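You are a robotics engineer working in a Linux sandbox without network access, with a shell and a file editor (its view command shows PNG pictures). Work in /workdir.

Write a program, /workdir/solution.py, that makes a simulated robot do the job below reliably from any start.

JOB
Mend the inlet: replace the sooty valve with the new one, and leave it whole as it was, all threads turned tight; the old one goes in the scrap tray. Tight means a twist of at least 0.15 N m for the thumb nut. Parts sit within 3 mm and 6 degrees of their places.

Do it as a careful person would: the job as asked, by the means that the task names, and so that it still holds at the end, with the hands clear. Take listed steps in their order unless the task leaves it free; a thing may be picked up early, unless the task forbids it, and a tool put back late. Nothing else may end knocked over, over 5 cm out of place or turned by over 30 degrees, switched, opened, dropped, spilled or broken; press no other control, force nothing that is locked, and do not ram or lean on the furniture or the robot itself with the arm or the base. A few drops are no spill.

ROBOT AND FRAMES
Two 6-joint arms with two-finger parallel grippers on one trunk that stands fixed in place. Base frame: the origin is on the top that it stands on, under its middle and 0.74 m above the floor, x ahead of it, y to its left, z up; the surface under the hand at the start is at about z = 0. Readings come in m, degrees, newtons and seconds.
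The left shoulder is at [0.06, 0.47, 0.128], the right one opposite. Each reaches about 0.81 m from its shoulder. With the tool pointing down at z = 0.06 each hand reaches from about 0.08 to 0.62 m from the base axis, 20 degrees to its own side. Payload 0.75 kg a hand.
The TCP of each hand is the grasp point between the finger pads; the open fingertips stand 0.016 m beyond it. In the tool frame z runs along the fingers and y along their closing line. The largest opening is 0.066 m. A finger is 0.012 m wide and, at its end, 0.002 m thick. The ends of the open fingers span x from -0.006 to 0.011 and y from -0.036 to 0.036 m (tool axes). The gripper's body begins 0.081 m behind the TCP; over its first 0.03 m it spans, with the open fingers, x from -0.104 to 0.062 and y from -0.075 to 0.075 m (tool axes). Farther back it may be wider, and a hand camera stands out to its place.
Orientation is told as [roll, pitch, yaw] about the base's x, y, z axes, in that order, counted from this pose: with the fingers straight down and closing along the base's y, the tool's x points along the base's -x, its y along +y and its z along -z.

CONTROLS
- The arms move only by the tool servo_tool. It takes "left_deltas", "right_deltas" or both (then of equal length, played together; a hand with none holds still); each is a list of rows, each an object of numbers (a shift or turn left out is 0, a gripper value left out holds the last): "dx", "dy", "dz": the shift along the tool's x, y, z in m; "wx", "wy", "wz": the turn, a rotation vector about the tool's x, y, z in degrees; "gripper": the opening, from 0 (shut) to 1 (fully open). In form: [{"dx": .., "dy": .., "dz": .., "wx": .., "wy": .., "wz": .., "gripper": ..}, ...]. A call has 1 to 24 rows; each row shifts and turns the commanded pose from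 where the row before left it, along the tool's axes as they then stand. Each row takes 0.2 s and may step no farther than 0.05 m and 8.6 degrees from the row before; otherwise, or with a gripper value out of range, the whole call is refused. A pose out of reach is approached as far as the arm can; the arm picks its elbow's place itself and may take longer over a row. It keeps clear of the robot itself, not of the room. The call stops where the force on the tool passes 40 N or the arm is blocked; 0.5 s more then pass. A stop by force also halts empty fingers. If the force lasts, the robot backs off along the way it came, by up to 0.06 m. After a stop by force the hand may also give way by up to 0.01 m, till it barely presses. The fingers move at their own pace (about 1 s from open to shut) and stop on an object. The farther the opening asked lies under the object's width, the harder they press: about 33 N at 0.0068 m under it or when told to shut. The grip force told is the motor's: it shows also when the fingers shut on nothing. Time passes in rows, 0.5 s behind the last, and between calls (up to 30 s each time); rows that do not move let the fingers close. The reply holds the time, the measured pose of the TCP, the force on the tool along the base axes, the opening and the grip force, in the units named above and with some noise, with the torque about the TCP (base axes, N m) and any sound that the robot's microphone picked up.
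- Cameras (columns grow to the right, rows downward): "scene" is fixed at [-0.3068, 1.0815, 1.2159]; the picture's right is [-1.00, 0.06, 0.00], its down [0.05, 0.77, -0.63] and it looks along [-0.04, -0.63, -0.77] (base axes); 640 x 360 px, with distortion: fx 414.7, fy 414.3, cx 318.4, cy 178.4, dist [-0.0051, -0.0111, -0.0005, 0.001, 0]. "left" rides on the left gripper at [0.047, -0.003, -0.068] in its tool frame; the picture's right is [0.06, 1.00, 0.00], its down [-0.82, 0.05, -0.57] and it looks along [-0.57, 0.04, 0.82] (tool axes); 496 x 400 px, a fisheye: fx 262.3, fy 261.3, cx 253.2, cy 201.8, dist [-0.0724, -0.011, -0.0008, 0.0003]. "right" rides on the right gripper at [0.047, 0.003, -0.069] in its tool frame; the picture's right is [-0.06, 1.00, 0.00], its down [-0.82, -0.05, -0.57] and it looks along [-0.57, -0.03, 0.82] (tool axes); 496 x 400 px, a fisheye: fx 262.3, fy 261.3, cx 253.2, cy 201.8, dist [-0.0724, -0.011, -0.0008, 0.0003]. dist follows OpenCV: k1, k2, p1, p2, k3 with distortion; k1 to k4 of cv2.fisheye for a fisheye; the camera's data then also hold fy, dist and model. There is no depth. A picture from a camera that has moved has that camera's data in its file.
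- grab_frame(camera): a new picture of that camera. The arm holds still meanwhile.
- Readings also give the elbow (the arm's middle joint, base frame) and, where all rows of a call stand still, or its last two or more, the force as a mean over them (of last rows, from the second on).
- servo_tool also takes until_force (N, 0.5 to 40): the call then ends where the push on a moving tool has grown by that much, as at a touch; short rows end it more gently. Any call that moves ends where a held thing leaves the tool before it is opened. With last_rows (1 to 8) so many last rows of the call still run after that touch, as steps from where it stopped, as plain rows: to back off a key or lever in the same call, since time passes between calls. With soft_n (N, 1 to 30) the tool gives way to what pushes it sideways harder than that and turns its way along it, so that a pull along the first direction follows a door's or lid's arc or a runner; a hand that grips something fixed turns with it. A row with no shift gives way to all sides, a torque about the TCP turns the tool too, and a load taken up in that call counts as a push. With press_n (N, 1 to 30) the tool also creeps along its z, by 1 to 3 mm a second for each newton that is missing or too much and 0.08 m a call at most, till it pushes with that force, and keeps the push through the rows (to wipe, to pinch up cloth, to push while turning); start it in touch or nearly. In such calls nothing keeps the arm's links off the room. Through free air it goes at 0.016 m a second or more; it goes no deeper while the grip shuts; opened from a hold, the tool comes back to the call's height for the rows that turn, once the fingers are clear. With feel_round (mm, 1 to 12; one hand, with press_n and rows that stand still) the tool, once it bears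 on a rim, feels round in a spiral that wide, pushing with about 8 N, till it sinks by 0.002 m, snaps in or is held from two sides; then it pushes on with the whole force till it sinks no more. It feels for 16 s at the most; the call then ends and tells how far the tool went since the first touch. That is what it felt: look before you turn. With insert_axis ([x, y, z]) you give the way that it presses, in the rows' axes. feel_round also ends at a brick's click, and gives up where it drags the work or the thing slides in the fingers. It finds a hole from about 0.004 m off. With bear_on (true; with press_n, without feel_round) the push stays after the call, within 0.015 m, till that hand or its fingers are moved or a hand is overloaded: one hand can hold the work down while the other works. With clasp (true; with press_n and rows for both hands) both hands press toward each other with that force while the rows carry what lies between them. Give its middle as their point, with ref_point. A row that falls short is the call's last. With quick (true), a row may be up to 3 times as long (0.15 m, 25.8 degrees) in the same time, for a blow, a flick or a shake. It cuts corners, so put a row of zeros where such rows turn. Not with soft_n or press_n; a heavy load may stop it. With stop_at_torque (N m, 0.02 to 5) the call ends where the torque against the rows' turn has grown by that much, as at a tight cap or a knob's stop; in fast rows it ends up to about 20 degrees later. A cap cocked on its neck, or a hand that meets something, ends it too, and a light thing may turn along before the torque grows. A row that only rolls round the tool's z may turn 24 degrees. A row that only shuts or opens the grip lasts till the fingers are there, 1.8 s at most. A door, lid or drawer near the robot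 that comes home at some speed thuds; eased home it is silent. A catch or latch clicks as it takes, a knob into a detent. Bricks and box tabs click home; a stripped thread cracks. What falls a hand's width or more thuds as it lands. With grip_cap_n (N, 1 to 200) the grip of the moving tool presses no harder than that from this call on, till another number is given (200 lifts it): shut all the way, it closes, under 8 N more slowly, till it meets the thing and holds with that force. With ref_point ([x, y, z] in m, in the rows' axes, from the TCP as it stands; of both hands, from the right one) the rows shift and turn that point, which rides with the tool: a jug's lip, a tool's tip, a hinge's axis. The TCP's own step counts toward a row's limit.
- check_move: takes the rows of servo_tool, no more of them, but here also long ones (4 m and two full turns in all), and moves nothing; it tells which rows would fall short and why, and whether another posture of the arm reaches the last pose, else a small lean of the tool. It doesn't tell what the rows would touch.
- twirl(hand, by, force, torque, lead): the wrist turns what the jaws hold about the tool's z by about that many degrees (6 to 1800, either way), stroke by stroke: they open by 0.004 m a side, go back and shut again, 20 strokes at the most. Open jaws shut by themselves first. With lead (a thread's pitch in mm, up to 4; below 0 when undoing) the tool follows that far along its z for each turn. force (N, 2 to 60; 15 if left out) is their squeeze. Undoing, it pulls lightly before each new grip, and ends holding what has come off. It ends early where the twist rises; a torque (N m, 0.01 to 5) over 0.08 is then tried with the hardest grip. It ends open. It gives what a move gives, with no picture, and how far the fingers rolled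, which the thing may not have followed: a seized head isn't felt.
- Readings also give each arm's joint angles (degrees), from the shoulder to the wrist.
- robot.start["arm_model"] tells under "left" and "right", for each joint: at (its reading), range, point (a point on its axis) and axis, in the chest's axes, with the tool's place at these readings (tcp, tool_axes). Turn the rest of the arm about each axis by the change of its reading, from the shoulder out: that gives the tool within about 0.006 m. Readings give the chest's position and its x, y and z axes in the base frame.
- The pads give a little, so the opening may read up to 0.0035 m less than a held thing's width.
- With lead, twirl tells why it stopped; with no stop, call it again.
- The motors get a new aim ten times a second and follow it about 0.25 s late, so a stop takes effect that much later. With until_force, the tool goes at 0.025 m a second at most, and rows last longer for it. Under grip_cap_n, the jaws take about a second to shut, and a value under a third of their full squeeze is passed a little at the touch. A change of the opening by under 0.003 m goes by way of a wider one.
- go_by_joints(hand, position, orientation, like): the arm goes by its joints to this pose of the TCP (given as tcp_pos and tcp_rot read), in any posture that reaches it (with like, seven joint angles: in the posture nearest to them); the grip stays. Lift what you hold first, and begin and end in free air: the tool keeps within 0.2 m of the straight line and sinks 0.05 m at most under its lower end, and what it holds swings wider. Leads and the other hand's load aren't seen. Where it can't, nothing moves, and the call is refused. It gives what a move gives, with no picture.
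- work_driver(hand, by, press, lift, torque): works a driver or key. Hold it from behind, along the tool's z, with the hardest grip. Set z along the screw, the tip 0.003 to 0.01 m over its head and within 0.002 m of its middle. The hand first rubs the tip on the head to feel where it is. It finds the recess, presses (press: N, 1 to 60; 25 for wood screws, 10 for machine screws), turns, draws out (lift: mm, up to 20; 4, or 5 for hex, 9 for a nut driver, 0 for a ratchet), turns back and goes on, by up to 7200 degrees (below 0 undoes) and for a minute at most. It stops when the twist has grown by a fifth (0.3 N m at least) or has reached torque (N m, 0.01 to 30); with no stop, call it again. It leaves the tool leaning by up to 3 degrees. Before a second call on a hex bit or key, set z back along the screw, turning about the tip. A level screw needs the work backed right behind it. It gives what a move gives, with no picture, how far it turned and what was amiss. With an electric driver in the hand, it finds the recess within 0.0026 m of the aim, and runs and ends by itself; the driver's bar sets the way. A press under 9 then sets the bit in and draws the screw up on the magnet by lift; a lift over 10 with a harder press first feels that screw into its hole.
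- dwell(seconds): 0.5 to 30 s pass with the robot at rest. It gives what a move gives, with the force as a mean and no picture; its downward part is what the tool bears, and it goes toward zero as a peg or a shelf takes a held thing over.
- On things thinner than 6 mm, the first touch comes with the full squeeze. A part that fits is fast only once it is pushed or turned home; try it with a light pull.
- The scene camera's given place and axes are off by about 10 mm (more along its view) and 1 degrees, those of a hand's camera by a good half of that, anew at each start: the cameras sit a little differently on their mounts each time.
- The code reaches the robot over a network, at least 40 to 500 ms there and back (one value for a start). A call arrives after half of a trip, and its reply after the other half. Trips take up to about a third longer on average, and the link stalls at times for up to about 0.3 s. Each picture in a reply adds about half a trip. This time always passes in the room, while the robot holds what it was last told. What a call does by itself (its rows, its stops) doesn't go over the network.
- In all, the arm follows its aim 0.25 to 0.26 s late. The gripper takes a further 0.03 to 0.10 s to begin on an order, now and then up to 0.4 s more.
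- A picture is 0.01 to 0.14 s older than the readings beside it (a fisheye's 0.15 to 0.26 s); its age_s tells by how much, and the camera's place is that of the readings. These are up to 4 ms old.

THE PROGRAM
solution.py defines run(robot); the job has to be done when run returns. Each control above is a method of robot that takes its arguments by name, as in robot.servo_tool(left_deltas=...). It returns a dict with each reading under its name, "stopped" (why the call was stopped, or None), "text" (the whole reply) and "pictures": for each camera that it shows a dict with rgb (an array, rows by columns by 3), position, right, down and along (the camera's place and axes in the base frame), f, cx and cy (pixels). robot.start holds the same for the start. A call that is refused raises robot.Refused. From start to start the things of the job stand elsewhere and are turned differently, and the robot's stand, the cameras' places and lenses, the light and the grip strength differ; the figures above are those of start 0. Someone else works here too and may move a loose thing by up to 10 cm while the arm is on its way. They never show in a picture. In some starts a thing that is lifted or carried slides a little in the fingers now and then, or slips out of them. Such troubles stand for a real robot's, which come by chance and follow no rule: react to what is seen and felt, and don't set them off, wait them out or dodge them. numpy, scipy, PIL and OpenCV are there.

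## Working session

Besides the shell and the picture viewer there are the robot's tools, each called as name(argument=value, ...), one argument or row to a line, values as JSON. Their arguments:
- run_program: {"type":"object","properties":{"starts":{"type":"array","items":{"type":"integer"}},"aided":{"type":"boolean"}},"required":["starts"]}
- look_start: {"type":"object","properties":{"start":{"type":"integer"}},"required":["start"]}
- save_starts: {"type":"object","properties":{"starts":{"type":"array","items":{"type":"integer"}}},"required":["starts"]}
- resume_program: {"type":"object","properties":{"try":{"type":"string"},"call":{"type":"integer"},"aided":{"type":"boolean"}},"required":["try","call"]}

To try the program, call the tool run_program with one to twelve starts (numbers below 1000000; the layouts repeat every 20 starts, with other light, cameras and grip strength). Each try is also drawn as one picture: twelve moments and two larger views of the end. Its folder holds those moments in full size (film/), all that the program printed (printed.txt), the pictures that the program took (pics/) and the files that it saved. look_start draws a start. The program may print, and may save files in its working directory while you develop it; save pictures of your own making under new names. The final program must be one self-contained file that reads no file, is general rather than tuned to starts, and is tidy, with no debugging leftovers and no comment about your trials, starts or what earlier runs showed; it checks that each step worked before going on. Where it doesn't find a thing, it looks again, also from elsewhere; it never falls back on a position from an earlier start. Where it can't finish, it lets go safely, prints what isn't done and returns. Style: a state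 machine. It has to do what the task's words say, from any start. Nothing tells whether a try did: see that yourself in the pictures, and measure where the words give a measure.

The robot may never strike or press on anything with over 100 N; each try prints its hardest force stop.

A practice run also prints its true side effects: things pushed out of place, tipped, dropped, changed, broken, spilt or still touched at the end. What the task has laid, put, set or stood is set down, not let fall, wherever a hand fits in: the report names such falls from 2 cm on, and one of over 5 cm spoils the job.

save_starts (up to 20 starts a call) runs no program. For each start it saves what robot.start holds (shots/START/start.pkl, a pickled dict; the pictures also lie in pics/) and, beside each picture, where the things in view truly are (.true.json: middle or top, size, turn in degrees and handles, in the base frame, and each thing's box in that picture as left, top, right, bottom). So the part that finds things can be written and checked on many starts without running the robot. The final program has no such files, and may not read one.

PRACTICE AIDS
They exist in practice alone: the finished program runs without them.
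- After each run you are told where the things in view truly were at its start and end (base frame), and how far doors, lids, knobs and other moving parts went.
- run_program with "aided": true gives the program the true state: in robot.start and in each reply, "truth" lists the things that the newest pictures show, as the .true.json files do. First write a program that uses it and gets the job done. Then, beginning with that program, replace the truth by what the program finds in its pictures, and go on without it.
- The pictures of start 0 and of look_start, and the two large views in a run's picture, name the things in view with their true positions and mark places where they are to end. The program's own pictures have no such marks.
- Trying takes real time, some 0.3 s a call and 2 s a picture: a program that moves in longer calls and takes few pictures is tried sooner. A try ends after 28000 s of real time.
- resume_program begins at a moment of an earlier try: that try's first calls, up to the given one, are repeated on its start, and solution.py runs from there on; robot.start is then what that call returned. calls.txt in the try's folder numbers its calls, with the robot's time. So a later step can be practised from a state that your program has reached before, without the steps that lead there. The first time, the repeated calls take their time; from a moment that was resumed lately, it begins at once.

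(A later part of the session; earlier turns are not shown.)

View /workdir/tmp/m.png

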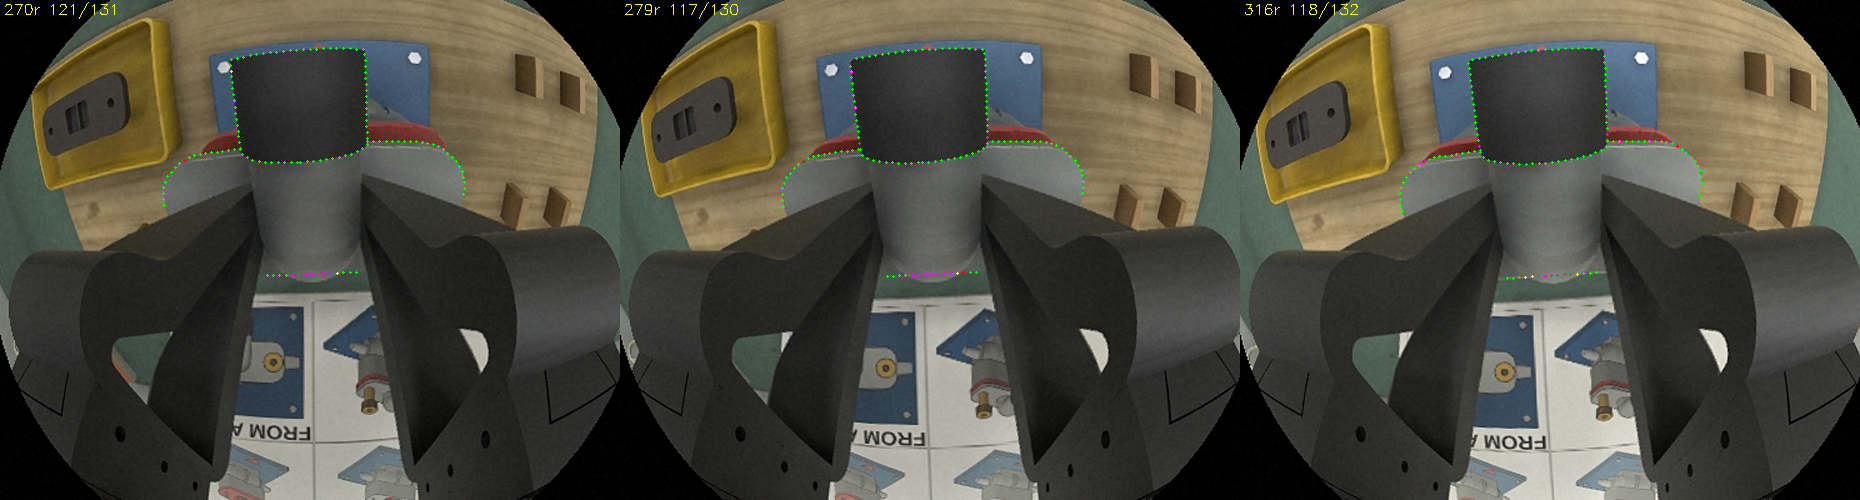

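```bash
cd /workdir; ls; wc -l src/*.py; cat src/70_hands.py
```

```text
build.py
dev
pics
runs
shots
solution.py
src
start0
tmp
  115 src/10_geometry.py
  117 src/20_shapes.py
  185 src/30_parts.py
  208 src/40_vision.py
   46 src/45_search.py
  283 src/50_arm.py
  315 src/60_bench.py
  152 src/65_plans.py
  189 src/70_hands.py
  119 src/75_nuts.py
  213 src/80_job.py
 1942 total
# ------------------------------------------------------------------ handling the parts

class Awkward(Exception):
    """A part lies so that no hand can take it where it is wanted."""


class Hands(Planner):
    """Picking parts up, passing them on, setting them down and putting them over the studs."""

    def approach(self, part, places, lift, seating=False):
        """Plans the way of a part, looks at it closely and brings the open fingers round it."""
        for _ in range(4):
            way = self.plan(part, places, lift, seating)
            if not way:
                raise Awkward(part, places, lift, seating)
            (arm, grasp, T), *_ = way[0]
            self.attempt = [key for hand, hold, _ in way[0] for key in ((hand, hold), (hand, part))]
            entry = inverse(part.place) @ T @ grasp.T
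            self.take_turn(arm)
            self.travel(arm, self.reachable(arm, part.place @ entry @ shift(0, 0, -0.04)), grasp.opening)
            view = self.look(arm)
            if not (view.anchored if self.seated(part) else self.locate(arm, view, part)):
                if not self.seated(part):
                    part.lose()
                raise Trouble(f"the {part.name} is not where it was")
            goal = part.place @ entry
            if (np.less(distance(goal, T @ grasp.T), (0.012, 15)).all() and self.ease(arm, goal) < np.inf
                    and self.crowding(self.obstacles(arm, [part]), goal, grasp.opening, grasp.graze) < np.inf):
                self.move(arm, arm.line(self.reachable(arm, goal @ shift(0, 0, -0.022))))
                self.move(arm, arm.line(goal, 0.008))
                arm.settle(goal, 0.001)
                return way
        raise Trouble(f"the {part.name} keeps out of reach")

    def close(self, arm, part, grasp):
        arm.grip(0, 15)
        note('close', arm.width, grasp.width)
        if not -0.004 < arm.width - grasp.width < (0.015 if grasp.skews[1:] else 0.003):
            arm.grip(grasp.opening)
            if self.seated(part):
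                part.lose()
            raise Trouble(f"the fingers did not close on the {part.name} as they should")
        arm.grip(0, 35)
        self.hold(arm, part, grasp)

    def hold(self, arm, part, grasp):
        """Notes that the fingers have centred and squared a part between them."""
        held = inverse(arm.pose) @ part.place
        square = aligning(held[:3, :3] @ grasp.T[:3, 1], Y) @ pose(held[:3, :3])
        part.put(arm, arm.pose @ shift(apply(held, grasp.contact) * (1, 0, 1)) @ square @ shift(-grasp.contact))
        part.grasp, arm.load = grasp, part

    def check_hold(self, arm):
        """Looks at the held part, to see that it is still there and how it sits."""
        part, view = arm.load, self.look(arm)
        view.shows_load = self.measure_hold(arm, view)
        note('hold', arm.width, mm(six(part.offset @ part.grasp.T)))
        if abs(arm.width - part.grasp.width + 0.0005) > 0.0045:
            raise Trouble(f"the {part.name} has slipped")
        return view

    def lift(self, arm, height):
        self.move(arm, arm.line(self.reachable(arm, raised(arm.pose, min(height, 0.03))), 0.006))
        if height > 0.03:
            self.move(arm, arm.line(self.reachable(arm, raised(arm.pose, height - 0.03))))
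        self.check_hold(arm)

    def fetch(self, part, places, lift, seating=False):
        """Takes a part up in a grasp that serves one of the places; gives the arm and that place."""
        holds, place = self.approach(part, places, lift, seating)
        arm, grasp, _ = holds[0]
        clear = 0.04 if self.seated(part) else 0.025
        self.close(arm, part, grasp)
        self.lift(arm, clear)
        for taker, grasp, T in holds[1:]:
            self.pass_on(arm, taker, grasp, T)
            arm = taker
        return arm, place

    def pass_on(self, giver, taker, grasp, T):
        """Hands the held part over at the pose T."""
        part = giver.load
        self.travel(giver, self.tool_for(part, T))
        self.travel(taker, part.place @ grasp.T @ shift(0, 0, -0.045), grasp.opening)
        for back in (0.025, 0):
            fit = self.fit_part(taker, self.look(taker), part, part.place, around(grasp.contact, spread(0.005, 6)), 24)
            if not fit.sound:
                raise Trouble(f"the {part.name} is not seen in the other hand")
            part.put(giver, fit.place)
            self.move(taker, taker.line(part.place @ grasp.T @ shift(0, 0, -back), 0.008))
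        taker.settle(part.place @ grasp.T, 0.001)
        opening = part.grasp.width + 0.012
        self.close(taker, part, grasp)
        self.withdraw(giver, opening)
        self.take_turn(taker)
        self.check_hold(taker)

    def tool_for(self, part, T):
        return T @ inverse(part.offset)

    def hover(self, arm, place, height):
        """Brings the held part over its place and measures it there."""
        self.travel(arm, self.reachable(arm, self.tool_for(arm.load, raised(place, height))))
        return self.check_hold(arm)

    def touch_down(self, arm, goal, beyond):
        """Lowers the hand to goal and on, by beyond at the most, till something bears it."""
        self.move(arm, arm.line(raised(goal, 0.002), 0.006), touching=True)
        for depth in np.arange(0.001, beyond, 0.002):
            self.move(arm, arm.line(raised(goal, -depth), 0.003), touching=True)
            if (arm.pose - goal)[2, 3] + depth > 0.0025:
                return True
        return False

    def withdraw(self, arm, opening):
        arm.grip(opening)
        arm.load = None
        arm.aim = arm.q + np.clip(arm.aim - arm.q, -FRICTION_BAND, FRICTION_BAND)
        self.move(arm, arm.line(self.reachable(arm, arm.pose @ shift(0, 0, -0.04)), 0.008))

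    def release(self, arm, carrier, place):
        part = arm.load
        part.put(carrier, place)
        self.withdraw(arm, min(arm.width + 0.011, part.grasp.opening))

    def set_down(self, arm, place):
        part = arm.load
        self.hover(arm, place, 0.02)
        goal = self.tool_for(part, place)
        self.move(arm, arm.line(raised(goal, 0.008), 0.008))
        arm.settle(raised(goal, 0.008), 0.0015)
        self.touch_down(arm, goal, 0.02)
        note('set down', part.name, mm(gap(part.place, place)))
        self.release(arm, Table, part.place)
        if not self.locate(arm, self.look(arm), part):
            part.lose()
            raise Trouble(f"the {part.name} is not seen where it was set down")
        note('lies', part.name, mm(gap(part.place, place)))

    def put_over_studs(self, arm, seat):
        """Puts the held part over the studs, in line with its seat on the housing."""
        part, tips = arm.load, STUD_TOP - seat[2, 3]
        entry = max(tips, -part.shape.corners[:, 2].min())

        def goal(height, aside=(0, 0)):
            return shift(*aside, 0) @ self.tool_for(part, self.housing.pose @ raised(seat, height))

        if part is self.new:
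            self.travel(arm, self.reachable(arm, raised(goal(tips), 0.03) @ shift(-0.05, 0, 0)))
            self.look(arm)
        self.hover(arm, self.housing.pose @ seat, tips + 0.012)
        if part is not self.new:
            self.measure_play(arm, self.new if part is self.manifold else self.manifold)
        for aside in [(0, 0), *ring(0.0012, n=7)[[0, 3, 6, 2, 5, 1, 4]], *ring(0.0022, n=7)]:
            self.move(arm, arm.line(goal(entry + 0.004), 0.004))
            if not self.check_hold(arm).shows_load:
                raise Trouble(f"the {part.name} is not seen in the fingers")
            arm.settle(goal(entry + 0.0025, aside), 0.0005, part.offset[:3, 3], 6)
            note('over', mm(gap(part.place, self.housing.pose @ raised(seat, tips))))
            self.move(arm, arm.line(goal(tips - 0.0055, aside), 0.002), touching=True)
            self.housing.unsettle(0.0005)
            felt, seen = part.place[2, 3], self.check_hold(arm).shows_load
            note('seen', mm(gap(part.place, self.housing.pose @ raised(seat, tips))), 'felt %.1f' % (1000 * (felt - STUD_TOP)))
            if seen and max(felt, part.place[2, 3]) < STUD_TOP - 0.002:
                return
        raise Trouble(f"the {part.name} does not go over the studs")

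    def seat_flange(self, part, seat):
        """Fetches a valve or the manifold and slides it down the studs to its seat."""
        arm, place = self.fetch(part, [(0, self.housing.pose @ seat)], 0.035, seating=True)
        seat = part.nearest_twin(seat, inverse(self.housing.pose) @ place)
        self.put_over_studs(arm, seat)
        self.touch_down(arm, self.tool_for(part, self.housing.pose @ seat), 0.008)
        note('home', mm(gap(part.place, self.housing.pose @ seat)))
        self.housing.unsettle(0.0005)
        self.release(arm, Table, part.place)
        if not self.find_on_housing(arm, self.look(arm), part) or not self.seated(part):
            raise Trouble(f"the {part.name} is not down on its seat")

    def put_away(self, arm):
        """Sets down what a hand holds in whatever way it can."""
        part, obstacles = arm.load, self.obstacles(arm)
        places = [(cost + 0.5 * k + 2 * self.tool_for(part, T @ twin)[2, 2], T @ twin) for cost, spot in self.parking(part)
                  for k, T in self.attitudes(part, spot) for twin in part.twins if self.tool_for(part, T @ twin)[2, 2] < -0.35]
        places = [(cost + self.ease(arm, self.tool_for(part, T), 0.02), T) for cost, T in sorted(places, key=least)[:1500]]
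        for cost, T in sorted(places, key=least):
            if cost < np.inf and self.crowding(obstacles, self.tool_for(part, T), arm.width + 0.011) < np.inf:
                return self.set_down(arm, T)
        raise Trouble(f"there is no place for the {part.name}")
```

```bash
cd /workdir; cat src/50_arm.py
```

```text
# ------------------------------------------------------------------ the arms

UPPER_ARM, FOREARM, HAND_LENGTH, ELBOW_SET = 0.30594, 0.3, 0.2, np.radians(11.31)
JOINT_LOW, JOINT_HIGH = np.radians([[-170, -100, 24, -170, 8, -170], [170, 67, 170, 170, 123, 170]])
FRICTION_BAND = np.radians([0.12, 0.62, 0.25, 0.15, 0.2, 0.15])
FULL_OPENING = 0.066


def about(axis, a):
    c, s = np.cos(a), np.sin(a)
    return np.array([[c, -s, 0], [s, c, 0], [0, 0, 1]] if axis is Z else [[c, 0, s], [0, 1, 0], [-s, 0, c]])


class Linkage:
    """Waist, shoulder, elbow and a three-axis wrist, in the base frame."""

    def __init__(self, shoulder):
        self.shoulder = shoulder

    def elbow(self, q):
        return self.shoulder + UPPER_ARM * about(Z, q[0]) @ about(Y, q[1] + ELBOW_SET)[:, 2]

    def links(self, q):
        """The tool's pose, the elbow, the wrist and the joints' axes."""
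        waist = about(Z, q[0])
        forearm = waist @ about(Y, q[1] + q[2])
        rolled = forearm @ about(Z, q[3])
        R = rolled @ about(Y, q[4]) @ about(Z, q[5])
        elbow = self.elbow(q)
        wrist = elbow + FOREARM * forearm[:, 2]
        axes = np.array([Z, waist[:, 1], waist[:, 1], forearm[:, 2], rolled[:, 1], R[:, 2]])
        return pose(R, wrist + HAND_LENGTH * R[:, 2]), elbow, wrist, axes

    def tool(self, q):
        return self.links(q)[0]

    def weights(self, q):
        """Roughly the moments of the arm's weight at its joints, in N m."""
        T, elbow, wrist, axes = self.links(q)
        places, loads = np.array([elbow, wrist, apply(T, -0.11 * Z)]), np.array([9.0, 6.0, 8.0])
        pivots = [self.shoulder, self.shoulder, elbow, wrist, wrist, wrist]
        borne = loads * (np.arange(3) >= np.array([0, 0, 1, 2, 2, 2])[:, None])
        return (axes * np.cross(borne @ places - borne.sum(1)[:, None] * pivots, -Z)).sum(1)

    def joints(self, T):
        """The joint angles for a tool pose; out of reach, the arm points at it."""
        x, y, z = T[:3, 3] - HAND_LENGTH * T[:3, 2] - self.shoulder
        span = x * x + y * y + z * z
        bend = np.arccos(np.clip((span - UPPER_ARM ** 2 - FOREARM ** 2) / (2 * UPPER_ARM * FOREARM), -1, 1))
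        upper = np.arctan2(np.hypot(x, y), z) - np.arctan2(FOREARM * np.sin(bend), UPPER_ARM + FOREARM * np.cos(bend))
        M = (about(Z, np.arctan2(y, x)) @ about(Y, upper + bend)).T @ T[:3, :3]
        return np.array([np.arctan2(y, x), upper - ELBOW_SET, bend + ELBOW_SET, np.arctan2(M[1, 2], M[0, 2]),
                         np.arccos(np.clip(M[2, 2], -1, 1)), np.arctan2(M[2, 1], -M[2, 0])])


class Belief:
    """A Kalman filter over all that the pictures tell of the arms and the housing."""

    def __init__(self):
        self.x, self.cov = np.zeros(0), np.zeros((0, 0))

    def add(self, deviations):
        """New states, which start at zero; gives their slice."""
        self.x, self.cov = np.r_[self.x, np.zeros(len(deviations))], block_diag(self.cov, np.diag(deviations) ** 2)
        return slice(len(self.x) - len(deviations), len(self.x))

    def loosen(self, states, deviations):
        self.cov[states, states] += np.diag(deviations) ** 2

    def slope(self, function):
        back = inverse(function(self.x))
        return np.array([six(back @ function(self.x + 1e-5 * e)) for e in np.eye(len(self.x))]).T / 1e-5

    def doubt(self, function):
        """The covariance of the pose that function(state) predicts."""
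        H = self.slope(function)
        return H @ self.cov @ H.T

    def learn(self, function, fit, floor):
        """Takes in a fit of the pose that function(state) predicts."""
        before = self.x
        for _ in range(3):
            H = self.slope(function)
            info, pull = fit.evidence(function(self.x), floor)
            cov = np.linalg.solve(np.eye(len(H.T)) + self.cov @ H.T @ info @ H, self.cov)
            self.x = before + cov @ H.T @ (pull + info @ H @ (self.x - before))
        self.cov = (cov + cov.T) / 2


class Housing:
    """The housing stands loose on the board, so that it may slide and turn."""

    def __init__(self, belief):
        self.belief, self.slide = belief, belief.add(np.zeros(3))

    def at(self, x):
        return nudge(np.insert(x[self.slide], 2, np.zeros(3)))

    @property
    def pose(self):
        return self.at(self.belief.x)

    def unsettle(self, metres):
        self.belief.loosen(self.slide, [metres, metres, 9 * metres])


class Calibration:
    """Where hand and camera truly are on the bench for given joint readings.

    Its states: the bench's pose, the joints' offsets, their give under the arm's weight, the camera's seat.
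    """

    def __init__(self, belief, linkage, side):
        self.belief, self.linkage, self.bench = belief, linkage, np.eye(4)
        axes = np.array([[0.0595 * side, 0.998, 0], [-0.817, 0.049 * side, -0.5745], [-0.5742, 0.034 * side, 0.818]])
        self.mount = pose(Rotation.from_matrix(axes.T).as_matrix(), (0.047, -0.003 * side, -0.069))
        self.stand = belief.add(np.r_[0.02, 0.02, 0.003, np.radians([0.2, 0.2, 4])])
        self.offsets = belief.add(np.radians([0.7, 0.7, 0.7, 1, 1, 1]))
        self.give = belief.add(np.radians([0, 0.15, 0.3, 1.5, 1.5, 0]))
        self.askew = belief.add(np.r_[0.003, 0.003, 0.006, np.radians([0.4, 0.4, 0.4])])

    def bent(self, q, x):
        return x[self.offsets] + x[self.give] * self.linkage.weights(q)

    def base(self, x):
        """The robot's base frame on the bench."""
        return inverse(self.bench @ nudge(x[self.stand]))

    def tool(self, q, x):
        return self.base(x) @ self.linkage.tool(q + self.bent(q, x))

    def seat(self, x):
        """The camera's pose in the tool frame."""
        return self.mount @ nudge(x[self.askew])

    def camera(self, q, x):
        return self.tool(q, x) @ self.seat(x)

    def joints(self, T, x):
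        """The readings at which the tool truly has the pose T."""
        q = true = self.linkage.joints(inverse(self.base(x)) @ T)
        for _ in range(2):
            q = true - self.bent(q, x)
        return q

    def loosen(self, travel):
        """What the model leaves out grows with the way that the joints have gone."""
        self.belief.loosen(self.offsets, np.sqrt(np.minimum(abs(travel), 1.0)) * np.radians(0.3))


class Arm:
    """One arm, moved to true poses on the bench.

    Friction holds each joint within a band round its aim, so the aim leads the joint by half that band.
    """

    def __init__(self, robot, name, belief):
        self.robot, self.name, self.side, self.belief = robot, name, 1 if name == "left" else -1, belief
        self.linkage = Linkage(np.add(robot.start["arm_model"][name]["point"][1], robot.start["chest position"]))
        self.calibration = Calibration(belief, self.linkage, self.side)
        self.gains, self.load = 1.0, None
        self.q = self.readings(robot.start)
        self.hear(robot.start)
        self.aim = self.q.copy()

    def readings(self, reply):
        R = Rotation.from_euler("xyz", reply[self.name + "_tcp_rot"], degrees=True).as_matrix() @ DOWN
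        return self.linkage.joints(pose(R, reply[self.name + "_tcp_pos"]))

    def hear(self, reply):
        before, self.q = self.q, self.readings(reply)
        self.calibration.loosen(self.q - before)
        self.width, self.squeeze = reply[self.name + "_grip_width"], reply[self.name + "_grasp_force"]
        self.stopped, self.twist = reply["stopped"], reply[self.name + "_moment"][2]
        return reply

    @property
    def pose(self):
        return self.tool(self.q)

    @property
    def camera(self):
        return self.calibration.camera(self.q, self.belief.x)

    @property
    def base(self):
        return self.calibration.base(self.belief.x)

    def tool(self, q):
        return self.calibration.tool(q, self.belief.x)

    def joints(self, T):
        return self.calibration.joints(T, self.belief.x)

    def rough_joints(self, T):
        """The same for planning, without the arm's give."""
        return self.linkage.joints(inverse(self.base) @ T) - self.belief.x[self.calibration.offsets]

    def allows(self, q, margin=0.0):
        """Whether a posture keeps the joints within their ranges, by a margin in degrees, and the elbow off the wall."""
        return ((np.minimum(q - JOINT_LOW, JOINT_HIGH - q) > np.radians(margin)).all()
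                and apply(self.base, self.linkage.elbow(q))[1] > WALL + 0.078 + 0.004 * margin)

    def servo(self, rows, **options):
        for i in range(0, len(rows), 24):
            self.hear(self.robot.servo_tool(**{self.name + "_deltas": rows[i:i + 24]}, **options))
            if self.stopped:
                self.aim = self.q
                return False
        return True

    def rows_to(self, aim):
        rows, before = [], self.linkage.tool(self.aim)
        for T in between(before, self.linkage.tool(aim), 0.048, 8.3):
            x, before = six(inverse(before) @ T), T
            rows.append(dict(zip(("dx", "dy", "dz", "wx", "wy", "wz"), np.r_[x[:3], np.degrees(x[3:])].tolist())))
        self.aim = aim
        return rows

    def follow(self, path, touching=False, opening=None):
        """Takes the joints along a path of readings; False if the arm was stopped."""
        start, at, rows, lead = self.q, self.q, [], np.zeros(6)
        for q in path:
            going = abs(q - at) > np.radians(0.04)
            lead, at = np.where(going, np.sign(q - at), lead), np.where(going, q, at)
            rows += self.rows_to(at + lead * FRICTION_BAND)
        rows += [{}] + self.rows_to(at)
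        if opening is not None:
            rows[0]["gripper"] = min(opening / FULL_OPENING, 1.0)
        if not self.servo(rows):
            return False
        if not touching:
            trust = 0.8 if abs(at - start).max() > np.radians(8) else 0.45
            self.aim = self.aim + trust * abs(lead) * (self.q - self.aim)
        return True

    def line(self, goal, step=0.02, start=None):
        """Readings along the straight way to goal, slower toward its end."""
        start = self.pose if start is None else start
        way = between(start, goal, step, 250 * step)
        way[-1:] = between(([start] + way)[-2], goal, step / 2.5, 100 * step)
        return [self.joints(T) for T in way]

    def swing(self, first, last):
        """Readings along the way that the joints go evenly, slower toward both ends."""
        n = int(max(distance(self.linkage.tool(first), self.linkage.tool(last))[0] / 0.025, np.degrees(abs(last - first).max()) / 5)) + 2
        return [first + (last - first) * (1 - np.cos(np.pi * k / n)) / 2 for k in range(1, n + 1)]

    def settle(self, goal, within=0.0008, point=np.zeros(3), tries=4):
        """Creeps up on goal until a point of the tool lies over its place."""
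        for _ in range(tries):
            miss = apply(self.pose, point) - apply(goal, point)
            if np.linalg.norm(miss * (1, 1, 0.5)) < within and distance(self.pose, goal)[1] < 0.7:
                return
            self.follow(self.line(goal, 0.01))

    def roll(self, to, step=22, **options):
        """Turns the last joint alone to an angle in degrees."""
        by = to - np.degrees(self.aim[5])
        n = int(np.ceil(abs(by) / step))
        self.aim = np.r_[self.aim[:5], np.radians(to)]
        return self.servo([{"wz": by / n} for _ in range(n)] + [{}, {}], **options)

    def grip(self, opening, force=200):
        return self.servo([{"gripper": min(opening / FULL_OPENING, 1.0)}, {}, {}], grip_cap_n=force)

    def picture(self):
        return View(self.robot.grab_frame(camera=self.name)["pictures"][self.name], self.gains)

    def measure_mount(self, view):
        """Finds the camera's seat, and its white balance, from the fingers that it sees."""
        def fingers(x):
            return inverse(self.calibration.seat(x))
        prior, doubt = fingers(self.belief.x), self.belief.doubt(fingers) * 4
        fit = max((Fit(view, finger_lines(self.width), prior, doubt, 30, shift(0, 0, z) @ prior)
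                   for z in (0, -0.006, 0.006, -0.012, 0.012)), key=lambda fit: fit.score)
        if fit.good < 50:
            return False
        self.belief.learn(fingers, fit, spread(0.0002, 0.1))
        mask = sum(silhouette(view, FINGER.lumps[:1], fit.T @ F) for F in finger_poses(self.width))
        black = view.rgb[(cv2.erode(mask, np.ones((9, 9))) > 0) & view.covers(view.grid()) & (view.rgb.sum(-1) < 220)].mean(0)
        self.gains = self.gains * black.mean() / black
        return True
```

```bash
cd /workdir; cat src/60_bench.py
```

```text
# ------------------------------------------------------------------ seeing and moving on the bench

class Trouble(Exception):
    """A step did not work."""


def least(option):
    return option[0]


class Bench:
    """What is known of the bench and the parts, and how the arms look at it and move over it."""

    def __init__(self, robot):
        self.belief, self.chance = Belief(), np.random.default_rng(0)
        self.housing = Housing(self.belief)
        self.arms = [Arm(robot, name, self.belief) for name in ("left", "right")]
        valve_lies = [turned(-Z, Y, roll) for roll in (0, 25, 51, 80, 110, 145, 180)] + [(0, 0.59, -0.81)]
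        manifold_lies = [-Z, -X, (0.38, 0, 0.92), (0.75, 0, 0.66)] + [
            (x, side * y, z) for side in (1, -1) for x, y, z in ((-0.68, 0.73, 0), (0.12, 0.5, 0.86))]
        self.old = Part("sooty valve", SOOTY_VALVE, "soot", VALVE_GRASPS, 2, valve_lies)
        self.new = Part("new valve", NEW_VALVE, "red", VALVE_GRASPS, 2, valve_lies, flips=(X,))
        self.manifold = Part("manifold", MANIFOLD, "grey", MANIFOLD_GRASPS, 1, manifold_lies, flips=(X, Y, Z))
        self.nuts = [Part("thumb nut", NUT, "brass", NUT_GRASPS, 12, [-Z, Z, (0.98, 0, -0.2)]) for _ in NUT_SEATS]
        self.tray = Part("scrap tray", SCRAP_TRAY, "yellow", [], 2, [-Z], spread(0.005, (0.7, 0.7, 5)))
        self.parts = [self.old, self.manifold, *self.nuts, self.tray, self.new]
        for part, seat in zip(self.parts, [VALVE_SEAT, MANIFOLD_SEAT, *NUT_SEATS]):
            part.put(self.housing, seat)
        self.tray.offset, self.new.offset = shift(-0.05, -0.175, 0), shift(-0.03, 0.17, 0)

    def seated(self, part):
        return part.carrier is self.housing and not part.lost

    def placed(self, but=()):
        return [(part.shape, part.place) for part in self.parts if part not in but and not part.lost]

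    def in_tray(self, p):
        return not self.tray.lost and bool((abs(apply(inverse(self.tray.place), p)[:2]) < TRAY).all())

    def ground(self, p):
        """The height of what a loose thing at p lies on."""
        off_housing = abs(apply(inverse(self.housing.pose), p)[:2])
        if p[2] > PORT_TOP and self.seated(self.manifold) and (off_housing < FLANGE.max(0) + 0.005).all():
            return NUT_SEATS[0][2, 3]
        if self.in_tray(p):
            return self.tray.place[2, 3] + TRAY_FLOOR
        return PLATE_TOP if (off_housing < PLATE).all() else BOARD_TOP if (abs(p[:2]) < BOARD).all() else 0.0

    # ---- seeing

    def blockers(self, arm, but):
        """What may hide something from the arm's camera."""
        other = self.arms[arm is self.arms[0]]
        return hand_shapes(arm.pose, arm.width)[1:] + hand_shapes(other.pose, other.width) + self.placed(but)

    def look(self, arm, view=None, but=None):
        """Takes a picture and corrects the belief by what it shows of the housing and the parts seated on it."""
        view, back = view or arm.picture(), inverse(self.housing.pose)

        def housing(x):
            return inverse(arm.calibration.camera(arm.q, x)) @ self.housing.at(x)

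        seated = [part for part in self.parts if self.seated(part) and part is not but]
        lines = visible([(HOUSING, np.eye(4))] + [(part.shape, part.offset) for part in seated],
                        [(shape, back @ T) for shape, T in self.blockers(arm, seated)])
        floor = around(0.1 * Z, spread(0.00025, 0.12))
        prior, doubt = housing(self.belief.x), self.belief.doubt(housing) + 9 * floor
        best = None
        for slid in (0, 0.004, 0.012):
            wider = doubt + np.diag([slid, slid, 0, 0, 0, 9 * slid]) ** 2
            metres = np.sqrt(np.diag(around(-0.1 * Z, wider))[:3].max())
            fit = Fit(view, lines, prior, wider, np.clip(800 * metres / np.linalg.norm(apply(prior, 0.12 * Z)), 6, 30))
            if not best or (fit.share > 0.55 and fit.score > best[0].score + 8):
                best = fit, slid
            if fit.sought < 60 or (fit.share > 0.55 and fit.surprise < 16):
                break
        fit, slid = best
        view.anchored = fit.good > 9 + 0.42 * fit.sought
        if view.anchored:
            self.housing.unsettle(slid)
            self.belief.learn(housing, fit, floor)
        return view

    def find_housing(self, arm, first):
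        """Finds the housing in a picture from above, wherever it stands."""
        view = arm.picture()
        if first or not self.look(arm, view).anchored:
            x, y = self.housing.pose[:2, 3]
            score, T = find_plate(view, arm.camera, (x - 0.13, x + 0.13), (y - 0.13, y + 0.13), range(-32, 33, 4))
            if score > 0.4 and first:
                arm.calibration.bench = arm.calibration.bench @ T
            elif score > 0.4:
                self.belief.x[self.housing.slide] = six(T)[[0, 1, 5]]
                self.housing.unsettle(0.005)
            if not self.look(arm, view).anchored:
                raise Trouble("the housing is not seen")

    def fit_part(self, arm, view, part, T, doubt, reach, start=np.eye(4)):
        """Fits a part, expected at T, to a picture; start is the first guess of how far it is off.

        A sound fit bears out what was expected; only a plain one is trusted without that, as all flanges look alike.
        """
        others = [(shape, inverse(T @ start) @ place) for shape, place in [(HOUSING, self.housing.pose)] + self.blockers(arm, [part])]
        prior = inverse(arm.camera) @ T
        lines = visible([(part.shape, np.eye(4))], others, 0.013 if part in self.nuts else 0.02)
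        fit = Fit(view, lines, prior, doubt, reach, prior @ start)
        fit.place, fit.sound = arm.camera @ fit.T, fit.good >= 20 and fit.share > 0.55
        on_pipe = ((abs(fit.misses) < 1) & (fit.points[:, 2] > 2 * MANIFOLD_THICK)).sum()
        fit.plain = fit.sound and fit.good >= 40 and (on_pipe >= 15 or part is not self.manifold)
        fit.merit = fit.sound * fit.score * fit.share
        return fit

    def open_table(self, arm, view, part):
        """The pixels that show the table, without the hands and whatever may be taken for the part."""
        eye, pixels = arm.camera[:3, 3], view.grid(2)
        rays = view.rays(pixels) @ arm.camera[:3, :3].T
        spots = eye + rays * (eye[2] - BOARD_TOP) / np.maximum(-rays[..., 2:], 0.01)
        free = view.covers(pixels) & (spots[..., 0] > TABLE_EDGE) & (spots[..., 0] < 0.2) & (abs(spots[..., 1]) < 0.6)
        drab = part.colour in ("grey", "soot")
        screens = [(STAND.lumps, arm.base, 0.012 * drab), (SURROUNDINGS.lumps, np.eye(4), 0), (LEAFLET.lumps, np.eye(4), 0.016 * drab)]
        screens += [(shape.lumps, T, 0.0005) for shape, T in self.blockers(arm, [other for other in self.parts if other is not arm.load])]
        screens += [([lump for lump in shape.lumps if lump.colour in ALIKE[part.colour]], T, 0.002)
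                    for shape, T in [(POSTS, np.eye(4)), (HOUSING, self.housing.pose)] + self.placed([part])]
        for lumps, T, margin in screens:
            for lump in lumps:
                free[free] = ~lump.hides(apply(inverse(T), eye), apply(inverse(T), spots[free]), margin)
        return free.repeat(2, 0).repeat(2, 1).astype(np.uint8)

    def sightings(self, arm, view, part):
        """For each patch in a picture that could be the part, the fits that would explain it."""
        seen = self.open_table(arm, view, part)
        found = [[self.fit_part(arm, view, part, T, part.doubt * 4, 10)
                  for overlap, T in guesses(view, arm.camera, part, blob, seen, self.ground)[:6] if overlap > 0.5]
                 for blob in blobs(view, part.colour, seen)]
        found = [max(fits, key=lambda fit: (fit.merit, fit.score)) for fits in found if fits]
        return sorted(found, key=lambda fit: -fit.score * fit.share)

    def locate(self, arm, view, part, plainly=False):
        """Finds a part that lies on the bench, where it was or anywhere else in the picture.

        The view keeps, as hints, the spots where something like the part was seen.
        """
        fit = self.fit_part(arm, view, part, part.place, part.doubt, 26 if part is self.tray else 14)
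        if not fit.sound or fit.share < 0.75 or part.lost:
            fits = self.sightings(arm, view, part)
            view.hints = [apply(found.place, part.skin.mean(0)) for found in fits if found.share > 0.25]
            for found in [found for found in fits if found.good >= 20][:1]:
                fits += [self.fit_part(arm, view, part, found.place @ flip, part.doubt, 6) for flip in part.flips]
            fit = max([fit] + fits, key=lambda found: found.merit * (1.3 if found is fit and not part.lost else 1))
        if fit.merit <= 0 or plainly and not fit.plain:
            return False
        self.learn_height(arm, part, fit)
        part.put(Table, part.nearest_twin(arm.camera @ fit.T, part.place))
        return True

    def learn_height(self, arm, part, fit):
        """Corrects the belief of the hand's height by a part that rests on the ground."""
        afloat = min(p[2] - self.ground(p) for p in apply(fit.place, part.shape.corners))
        if abs(afloat) < 0.006 and part is not self.tray:
            rested, level = raised(fit.place, -afloat), adjoint(pose(fit.place[:3, :3].T))
            self.belief.learn(lambda x: inverse(arm.calibration.camera(arm.q, x)) @ rested, fit,
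                              level @ spread((0.05, 0.05, 0.0008), 30) @ level.T)

    def seats(self, part):
        """The seats on the housing that are open to a part."""
        if part in self.nuts:
            taken = [nut.offset for nut in self.nuts if nut is not part and self.seated(nut)]
            return [seat for seat in NUT_SEATS if self.seated(self.manifold) and all(distance(seat, T)[0] > STUD_Y for T in taken)]
        filled = any(self.seated(valve) for valve in (self.old, self.new) if valve is not part)
        return [MANIFOLD_SEAT] * filled if part is self.manifold else [VALVE_SEAT] * (not filled and part is not self.tray)

    def find_on_housing(self, arm, view, part):
        """Finds a part on its seat, or hanging on the studs above it."""
        def best(tries):
            fits = [(self.fit_part(arm, view, part, self.housing.pose @ raised(seat, height) @ tilt, part.doubt / 4, 10), seat)
                    for height, tilt in tries for seat in self.seats(part)]
            return max((found for found in fits if found[0].plain), key=lambda found: found[0].score, default=(None, None))

        fit, seat = best([(THREAD * (part in self.nuts), np.eye(4))])
        if not fit or fit.share < 0.75:
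            fit, seat = best(itertools.product((0, 0.008, 0.016, 0.024), [turn(axis, a) for axis, a in ((X, 0), (X, 14), (X, -14), (Y, 18), (Y, -18))]))
        if not fit:
            return False
        away = inverse(self.housing.pose @ seat) @ fit.place
        if np.linalg.norm(away[:2, 3]) < 0.0025 and angle(away[:3, 2], Z) < 4 and away[2, 3] < (0.009 if part in self.nuts else 0.0025):
            part.put(self.housing, self.housing.pose @ raised(seat, away[2, 3] * (part in self.nuts)))
        else:
            part.put(Table, fit.place)
        return True

    def measure_play(self, arm, part):
        """Measures where a seated flange lies within the play that the studs leave it."""
        fit = self.fit_part(arm, self.look(arm, but=part), part, part.place, spread((0.0012, 0.0012, 0.0005), (0.2, 0.2, 1)), 8)
        if fit.sound:
            part.offset = part.offset @ nudge(six(inverse(part.place) @ fit.place) * (1, 1, 0, 0, 0, 1))

    def measure_hold(self, arm, view):
        """Measures how the held part sits in the fingers, between which it may have slid or swung."""
        part = arm.load
        pinch = inverse(part.offset) @ shift(apply(part.offset, part.grasp.contact))

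        def attempt(metres, degrees, start=np.eye(4)):
            doubt = adjoint(pinch) @ spread(metres, degrees) @ adjoint(pinch).T
            return self.fit_part(arm, view, part, part.place, doubt, 12, pinch @ start @ inverse(pinch))

        best = attempt((0.002, 0.0006, 0.003), (1.5, 6, 1.5))
        if not best.sound or best.share < 0.68 or best.surprise > 12:
            slides = [(0, 0, 0.003), (0, 0, 0.01), (0, 0, -0.005), (0.007, 0, 0.003), (-0.007, 0, 0.003)]
            for swung, slide in itertools.product((0, -18, 18, -40, 40), slides):
                fit = attempt((0.005, 0.0008, 0.008), (2, 15, 2), shift(slide) @ turn(Y, swung))
                if fit.sound and fit.score > best.score + 4 * best.sound:
                    best = fit
                if best.sound and best.share > 0.8:
                    break
        if best.sound:
            part.put(arm, best.place)
        return best.sound

    # ---- moving

    def obstacles(self, arm, but=(), hands=True):
        """Shapes with the motions that take the bench's points into their frames."""
        other = self.arms[arm is self.arms[0]]
        things = [(shape, np.eye(4)) for shape in (GROUND, POSTS, SURROUNDINGS)] + [(HOUSING, self.housing.pose), (STAND, arm.base)]
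        behind = min(LEAFLET.clearance(apply(part.place, part.skin), 0) for part in self.parts if not part.lost)
        things += [(LEAFLET, shift(-1.2 * behind, 0, 0))] + self.placed([arm.load, *but]) + (hand_shapes(other.pose, other.width) if hands else [])
        return [(shape, inverse(T)) for shape, T in things]

    def room(self, obstacles, tool, opening, load=None):
        """The least distance from the obstacles that the hand, and what it holds, has at a pose."""
        points = [HAND_SKIN] + [apply(F, FINGER_SKIN) for F in finger_poses(opening)]
        points = apply(tool, np.vstack(points + ([apply(load.offset, load.skin)] if load else [])))
        return min(shape.clearance(apply(back, points), 0.02) for shape, back in obstacles)

    def reachable(self, arm, T):
        """T, drawn toward the shoulder if it is out of reach."""
        inward = unit((apply(arm.base, arm.linkage.shoulder) - T[:3, 3]) * (1, 1, 0))
        for back in np.arange(0, 0.15, 0.004):
            q = arm.joints(shift(back * inward) @ T)
            if q[2] > JOINT_LOW[2] + np.radians(3) and q[4] < JOINT_HIGH[4] - np.radians(0.5):
                return shift(back * inward) @ T
        return T

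    def route(self, arm, goal, opening):
        """The readings along a clear way to goal, or None; a short and low one if there is any."""
        obstacles, width = self.obstacles(arm), max(arm.width, opening or 0)
        ends = [(T[:2, 3], self.room(obstacles, T, width, arm.load)) for T in (arm.pose, goal)]

        def clear(q):
            T = arm.tool(q)
            need = min([0.012] + [room - 0.001 + 0.2 * np.linalg.norm(T[:2, 3] - end) for end, room in ends])
            return arm.allows(q, -2) and T[2, 2] < 0.3 and T[2, 3] < 0.4 and self.room(obstacles, T, width, arm.load) > need

        return self.hop(arm, goal, clear) or self.detour(arm, goal, clear)

    def hop(self, arm, goal, clear):
        """The shortest way that goes up, across with a bend at most, and down."""
        ends, ways, shafts = [arm.pose, goal], [], {}
        for height in [0] * int(np.linalg.norm((goal - arm.pose)[:2, 3]) < 0.08) + [0.09, 0.13, 0.17, 0.2, 0.23, 0.27]:
            a, b = (self.reachable(arm, raised(T, height - T[2, 3])) if T[2, 3] < height - 0.003 else T for T in ends)
            middle = arm.tool((arm.joints(a) + arm.joints(b)) / 2)
            bends = [[shift(*aside, 0) @ T] for T in (a, middle, b) for r in (0.05, 0.11) for aside in ring(r, n=8) if height]
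            for stops in ([a, *bend, b] for bend in [[]] + bends):
                length = np.linalg.norm(np.diff([T[:3, 3] for T in (ends[0], *stops, goal)], axis=0), axis=1).sum()
                ways.append((length + 0.2 * height + 0.08 * len(stops), height, stops))
        for _, height, stops in sorted(ways, key=least):
            if height not in shafts:
                up = arm.line(stops[0]) if stops[0] is not ends[0] else []
                down = arm.line(goal, start=stops[-1]) if stops[-1] is not goal else []
                shafts[height] = up, down, all(map(clear, up + down))
            up, down, free = shafts[height]
            if free and all(clear(arm.joints(T)) for T in stops[1:-1]):
                across = [q for a, b in zip(stops, stops[1:]) for q in arm.swing(arm.joints(a), arm.joints(b))]
                if all(map(clear, across[1::3] + across[2::3] + across[::3])):
                    return up + across + down
        return None

    def detour(self, arm, goal, clear):
        """A winding way, found by growing trees of postures from both ends till they meet."""
        ends = [arm.q, arm.joints(goal)]
        trees = [[[q]] for q in ends]
        for k in range(1500 * bool(clear(ends[1]))):
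            aim = ends[k % 2] + self.chance.normal(size=6) * self.chance.uniform(0.1, 0.7)
            for tree in trees[::(-1) ** k]:
                near = min(tree, key=lambda way: abs(way[-1] - aim).sum())
                run = arm.swing(near[-1], aim)
                free = list(itertools.takewhile(clear, run))
                aim = aim if len(free) == len(run) else ([near[-1]] + free)[len(free) * 2 // 3]
                tree.append(near + [aim])
            if trees[0][-1][-1] is trees[1][-1][-1]:
                stops, path = trees[0][-1] + trees[1][-1][::-1], []
                while len(stops) > 1:
                    far = next((i for i in range(len(stops) - 1, 1, -1) if all(map(clear, arm.swing(stops[0], stops[i])))), 1)
                    path, stops = path + arm.swing(stops[0], stops[far]), stops[far:]
                return path
        return None

    def move(self, arm, path, **options):
        if not arm.follow(path, **options):
            raise Trouble(f"the {arm.name} arm was stopped: {arm.stopped}")

    def travel(self, arm, goal, opening=None):
        path = self.route(arm, goal, opening)
        if not path:
            raise Trouble(f"the {arm.name} arm finds no clear way")
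        self.move(arm, path, opening=opening)

    def home(self, arm):
        return arm.base @ downward((0.3, 0.46 * arm.side, 0.29))

    def take_turn(self, arm):
        """Sends the other arm out of the way."""
        for other in self.arms:
            if other is not arm and distance(other.pose, self.home(other))[0] > 0.05:
                self.travel(other, self.home(other))
```

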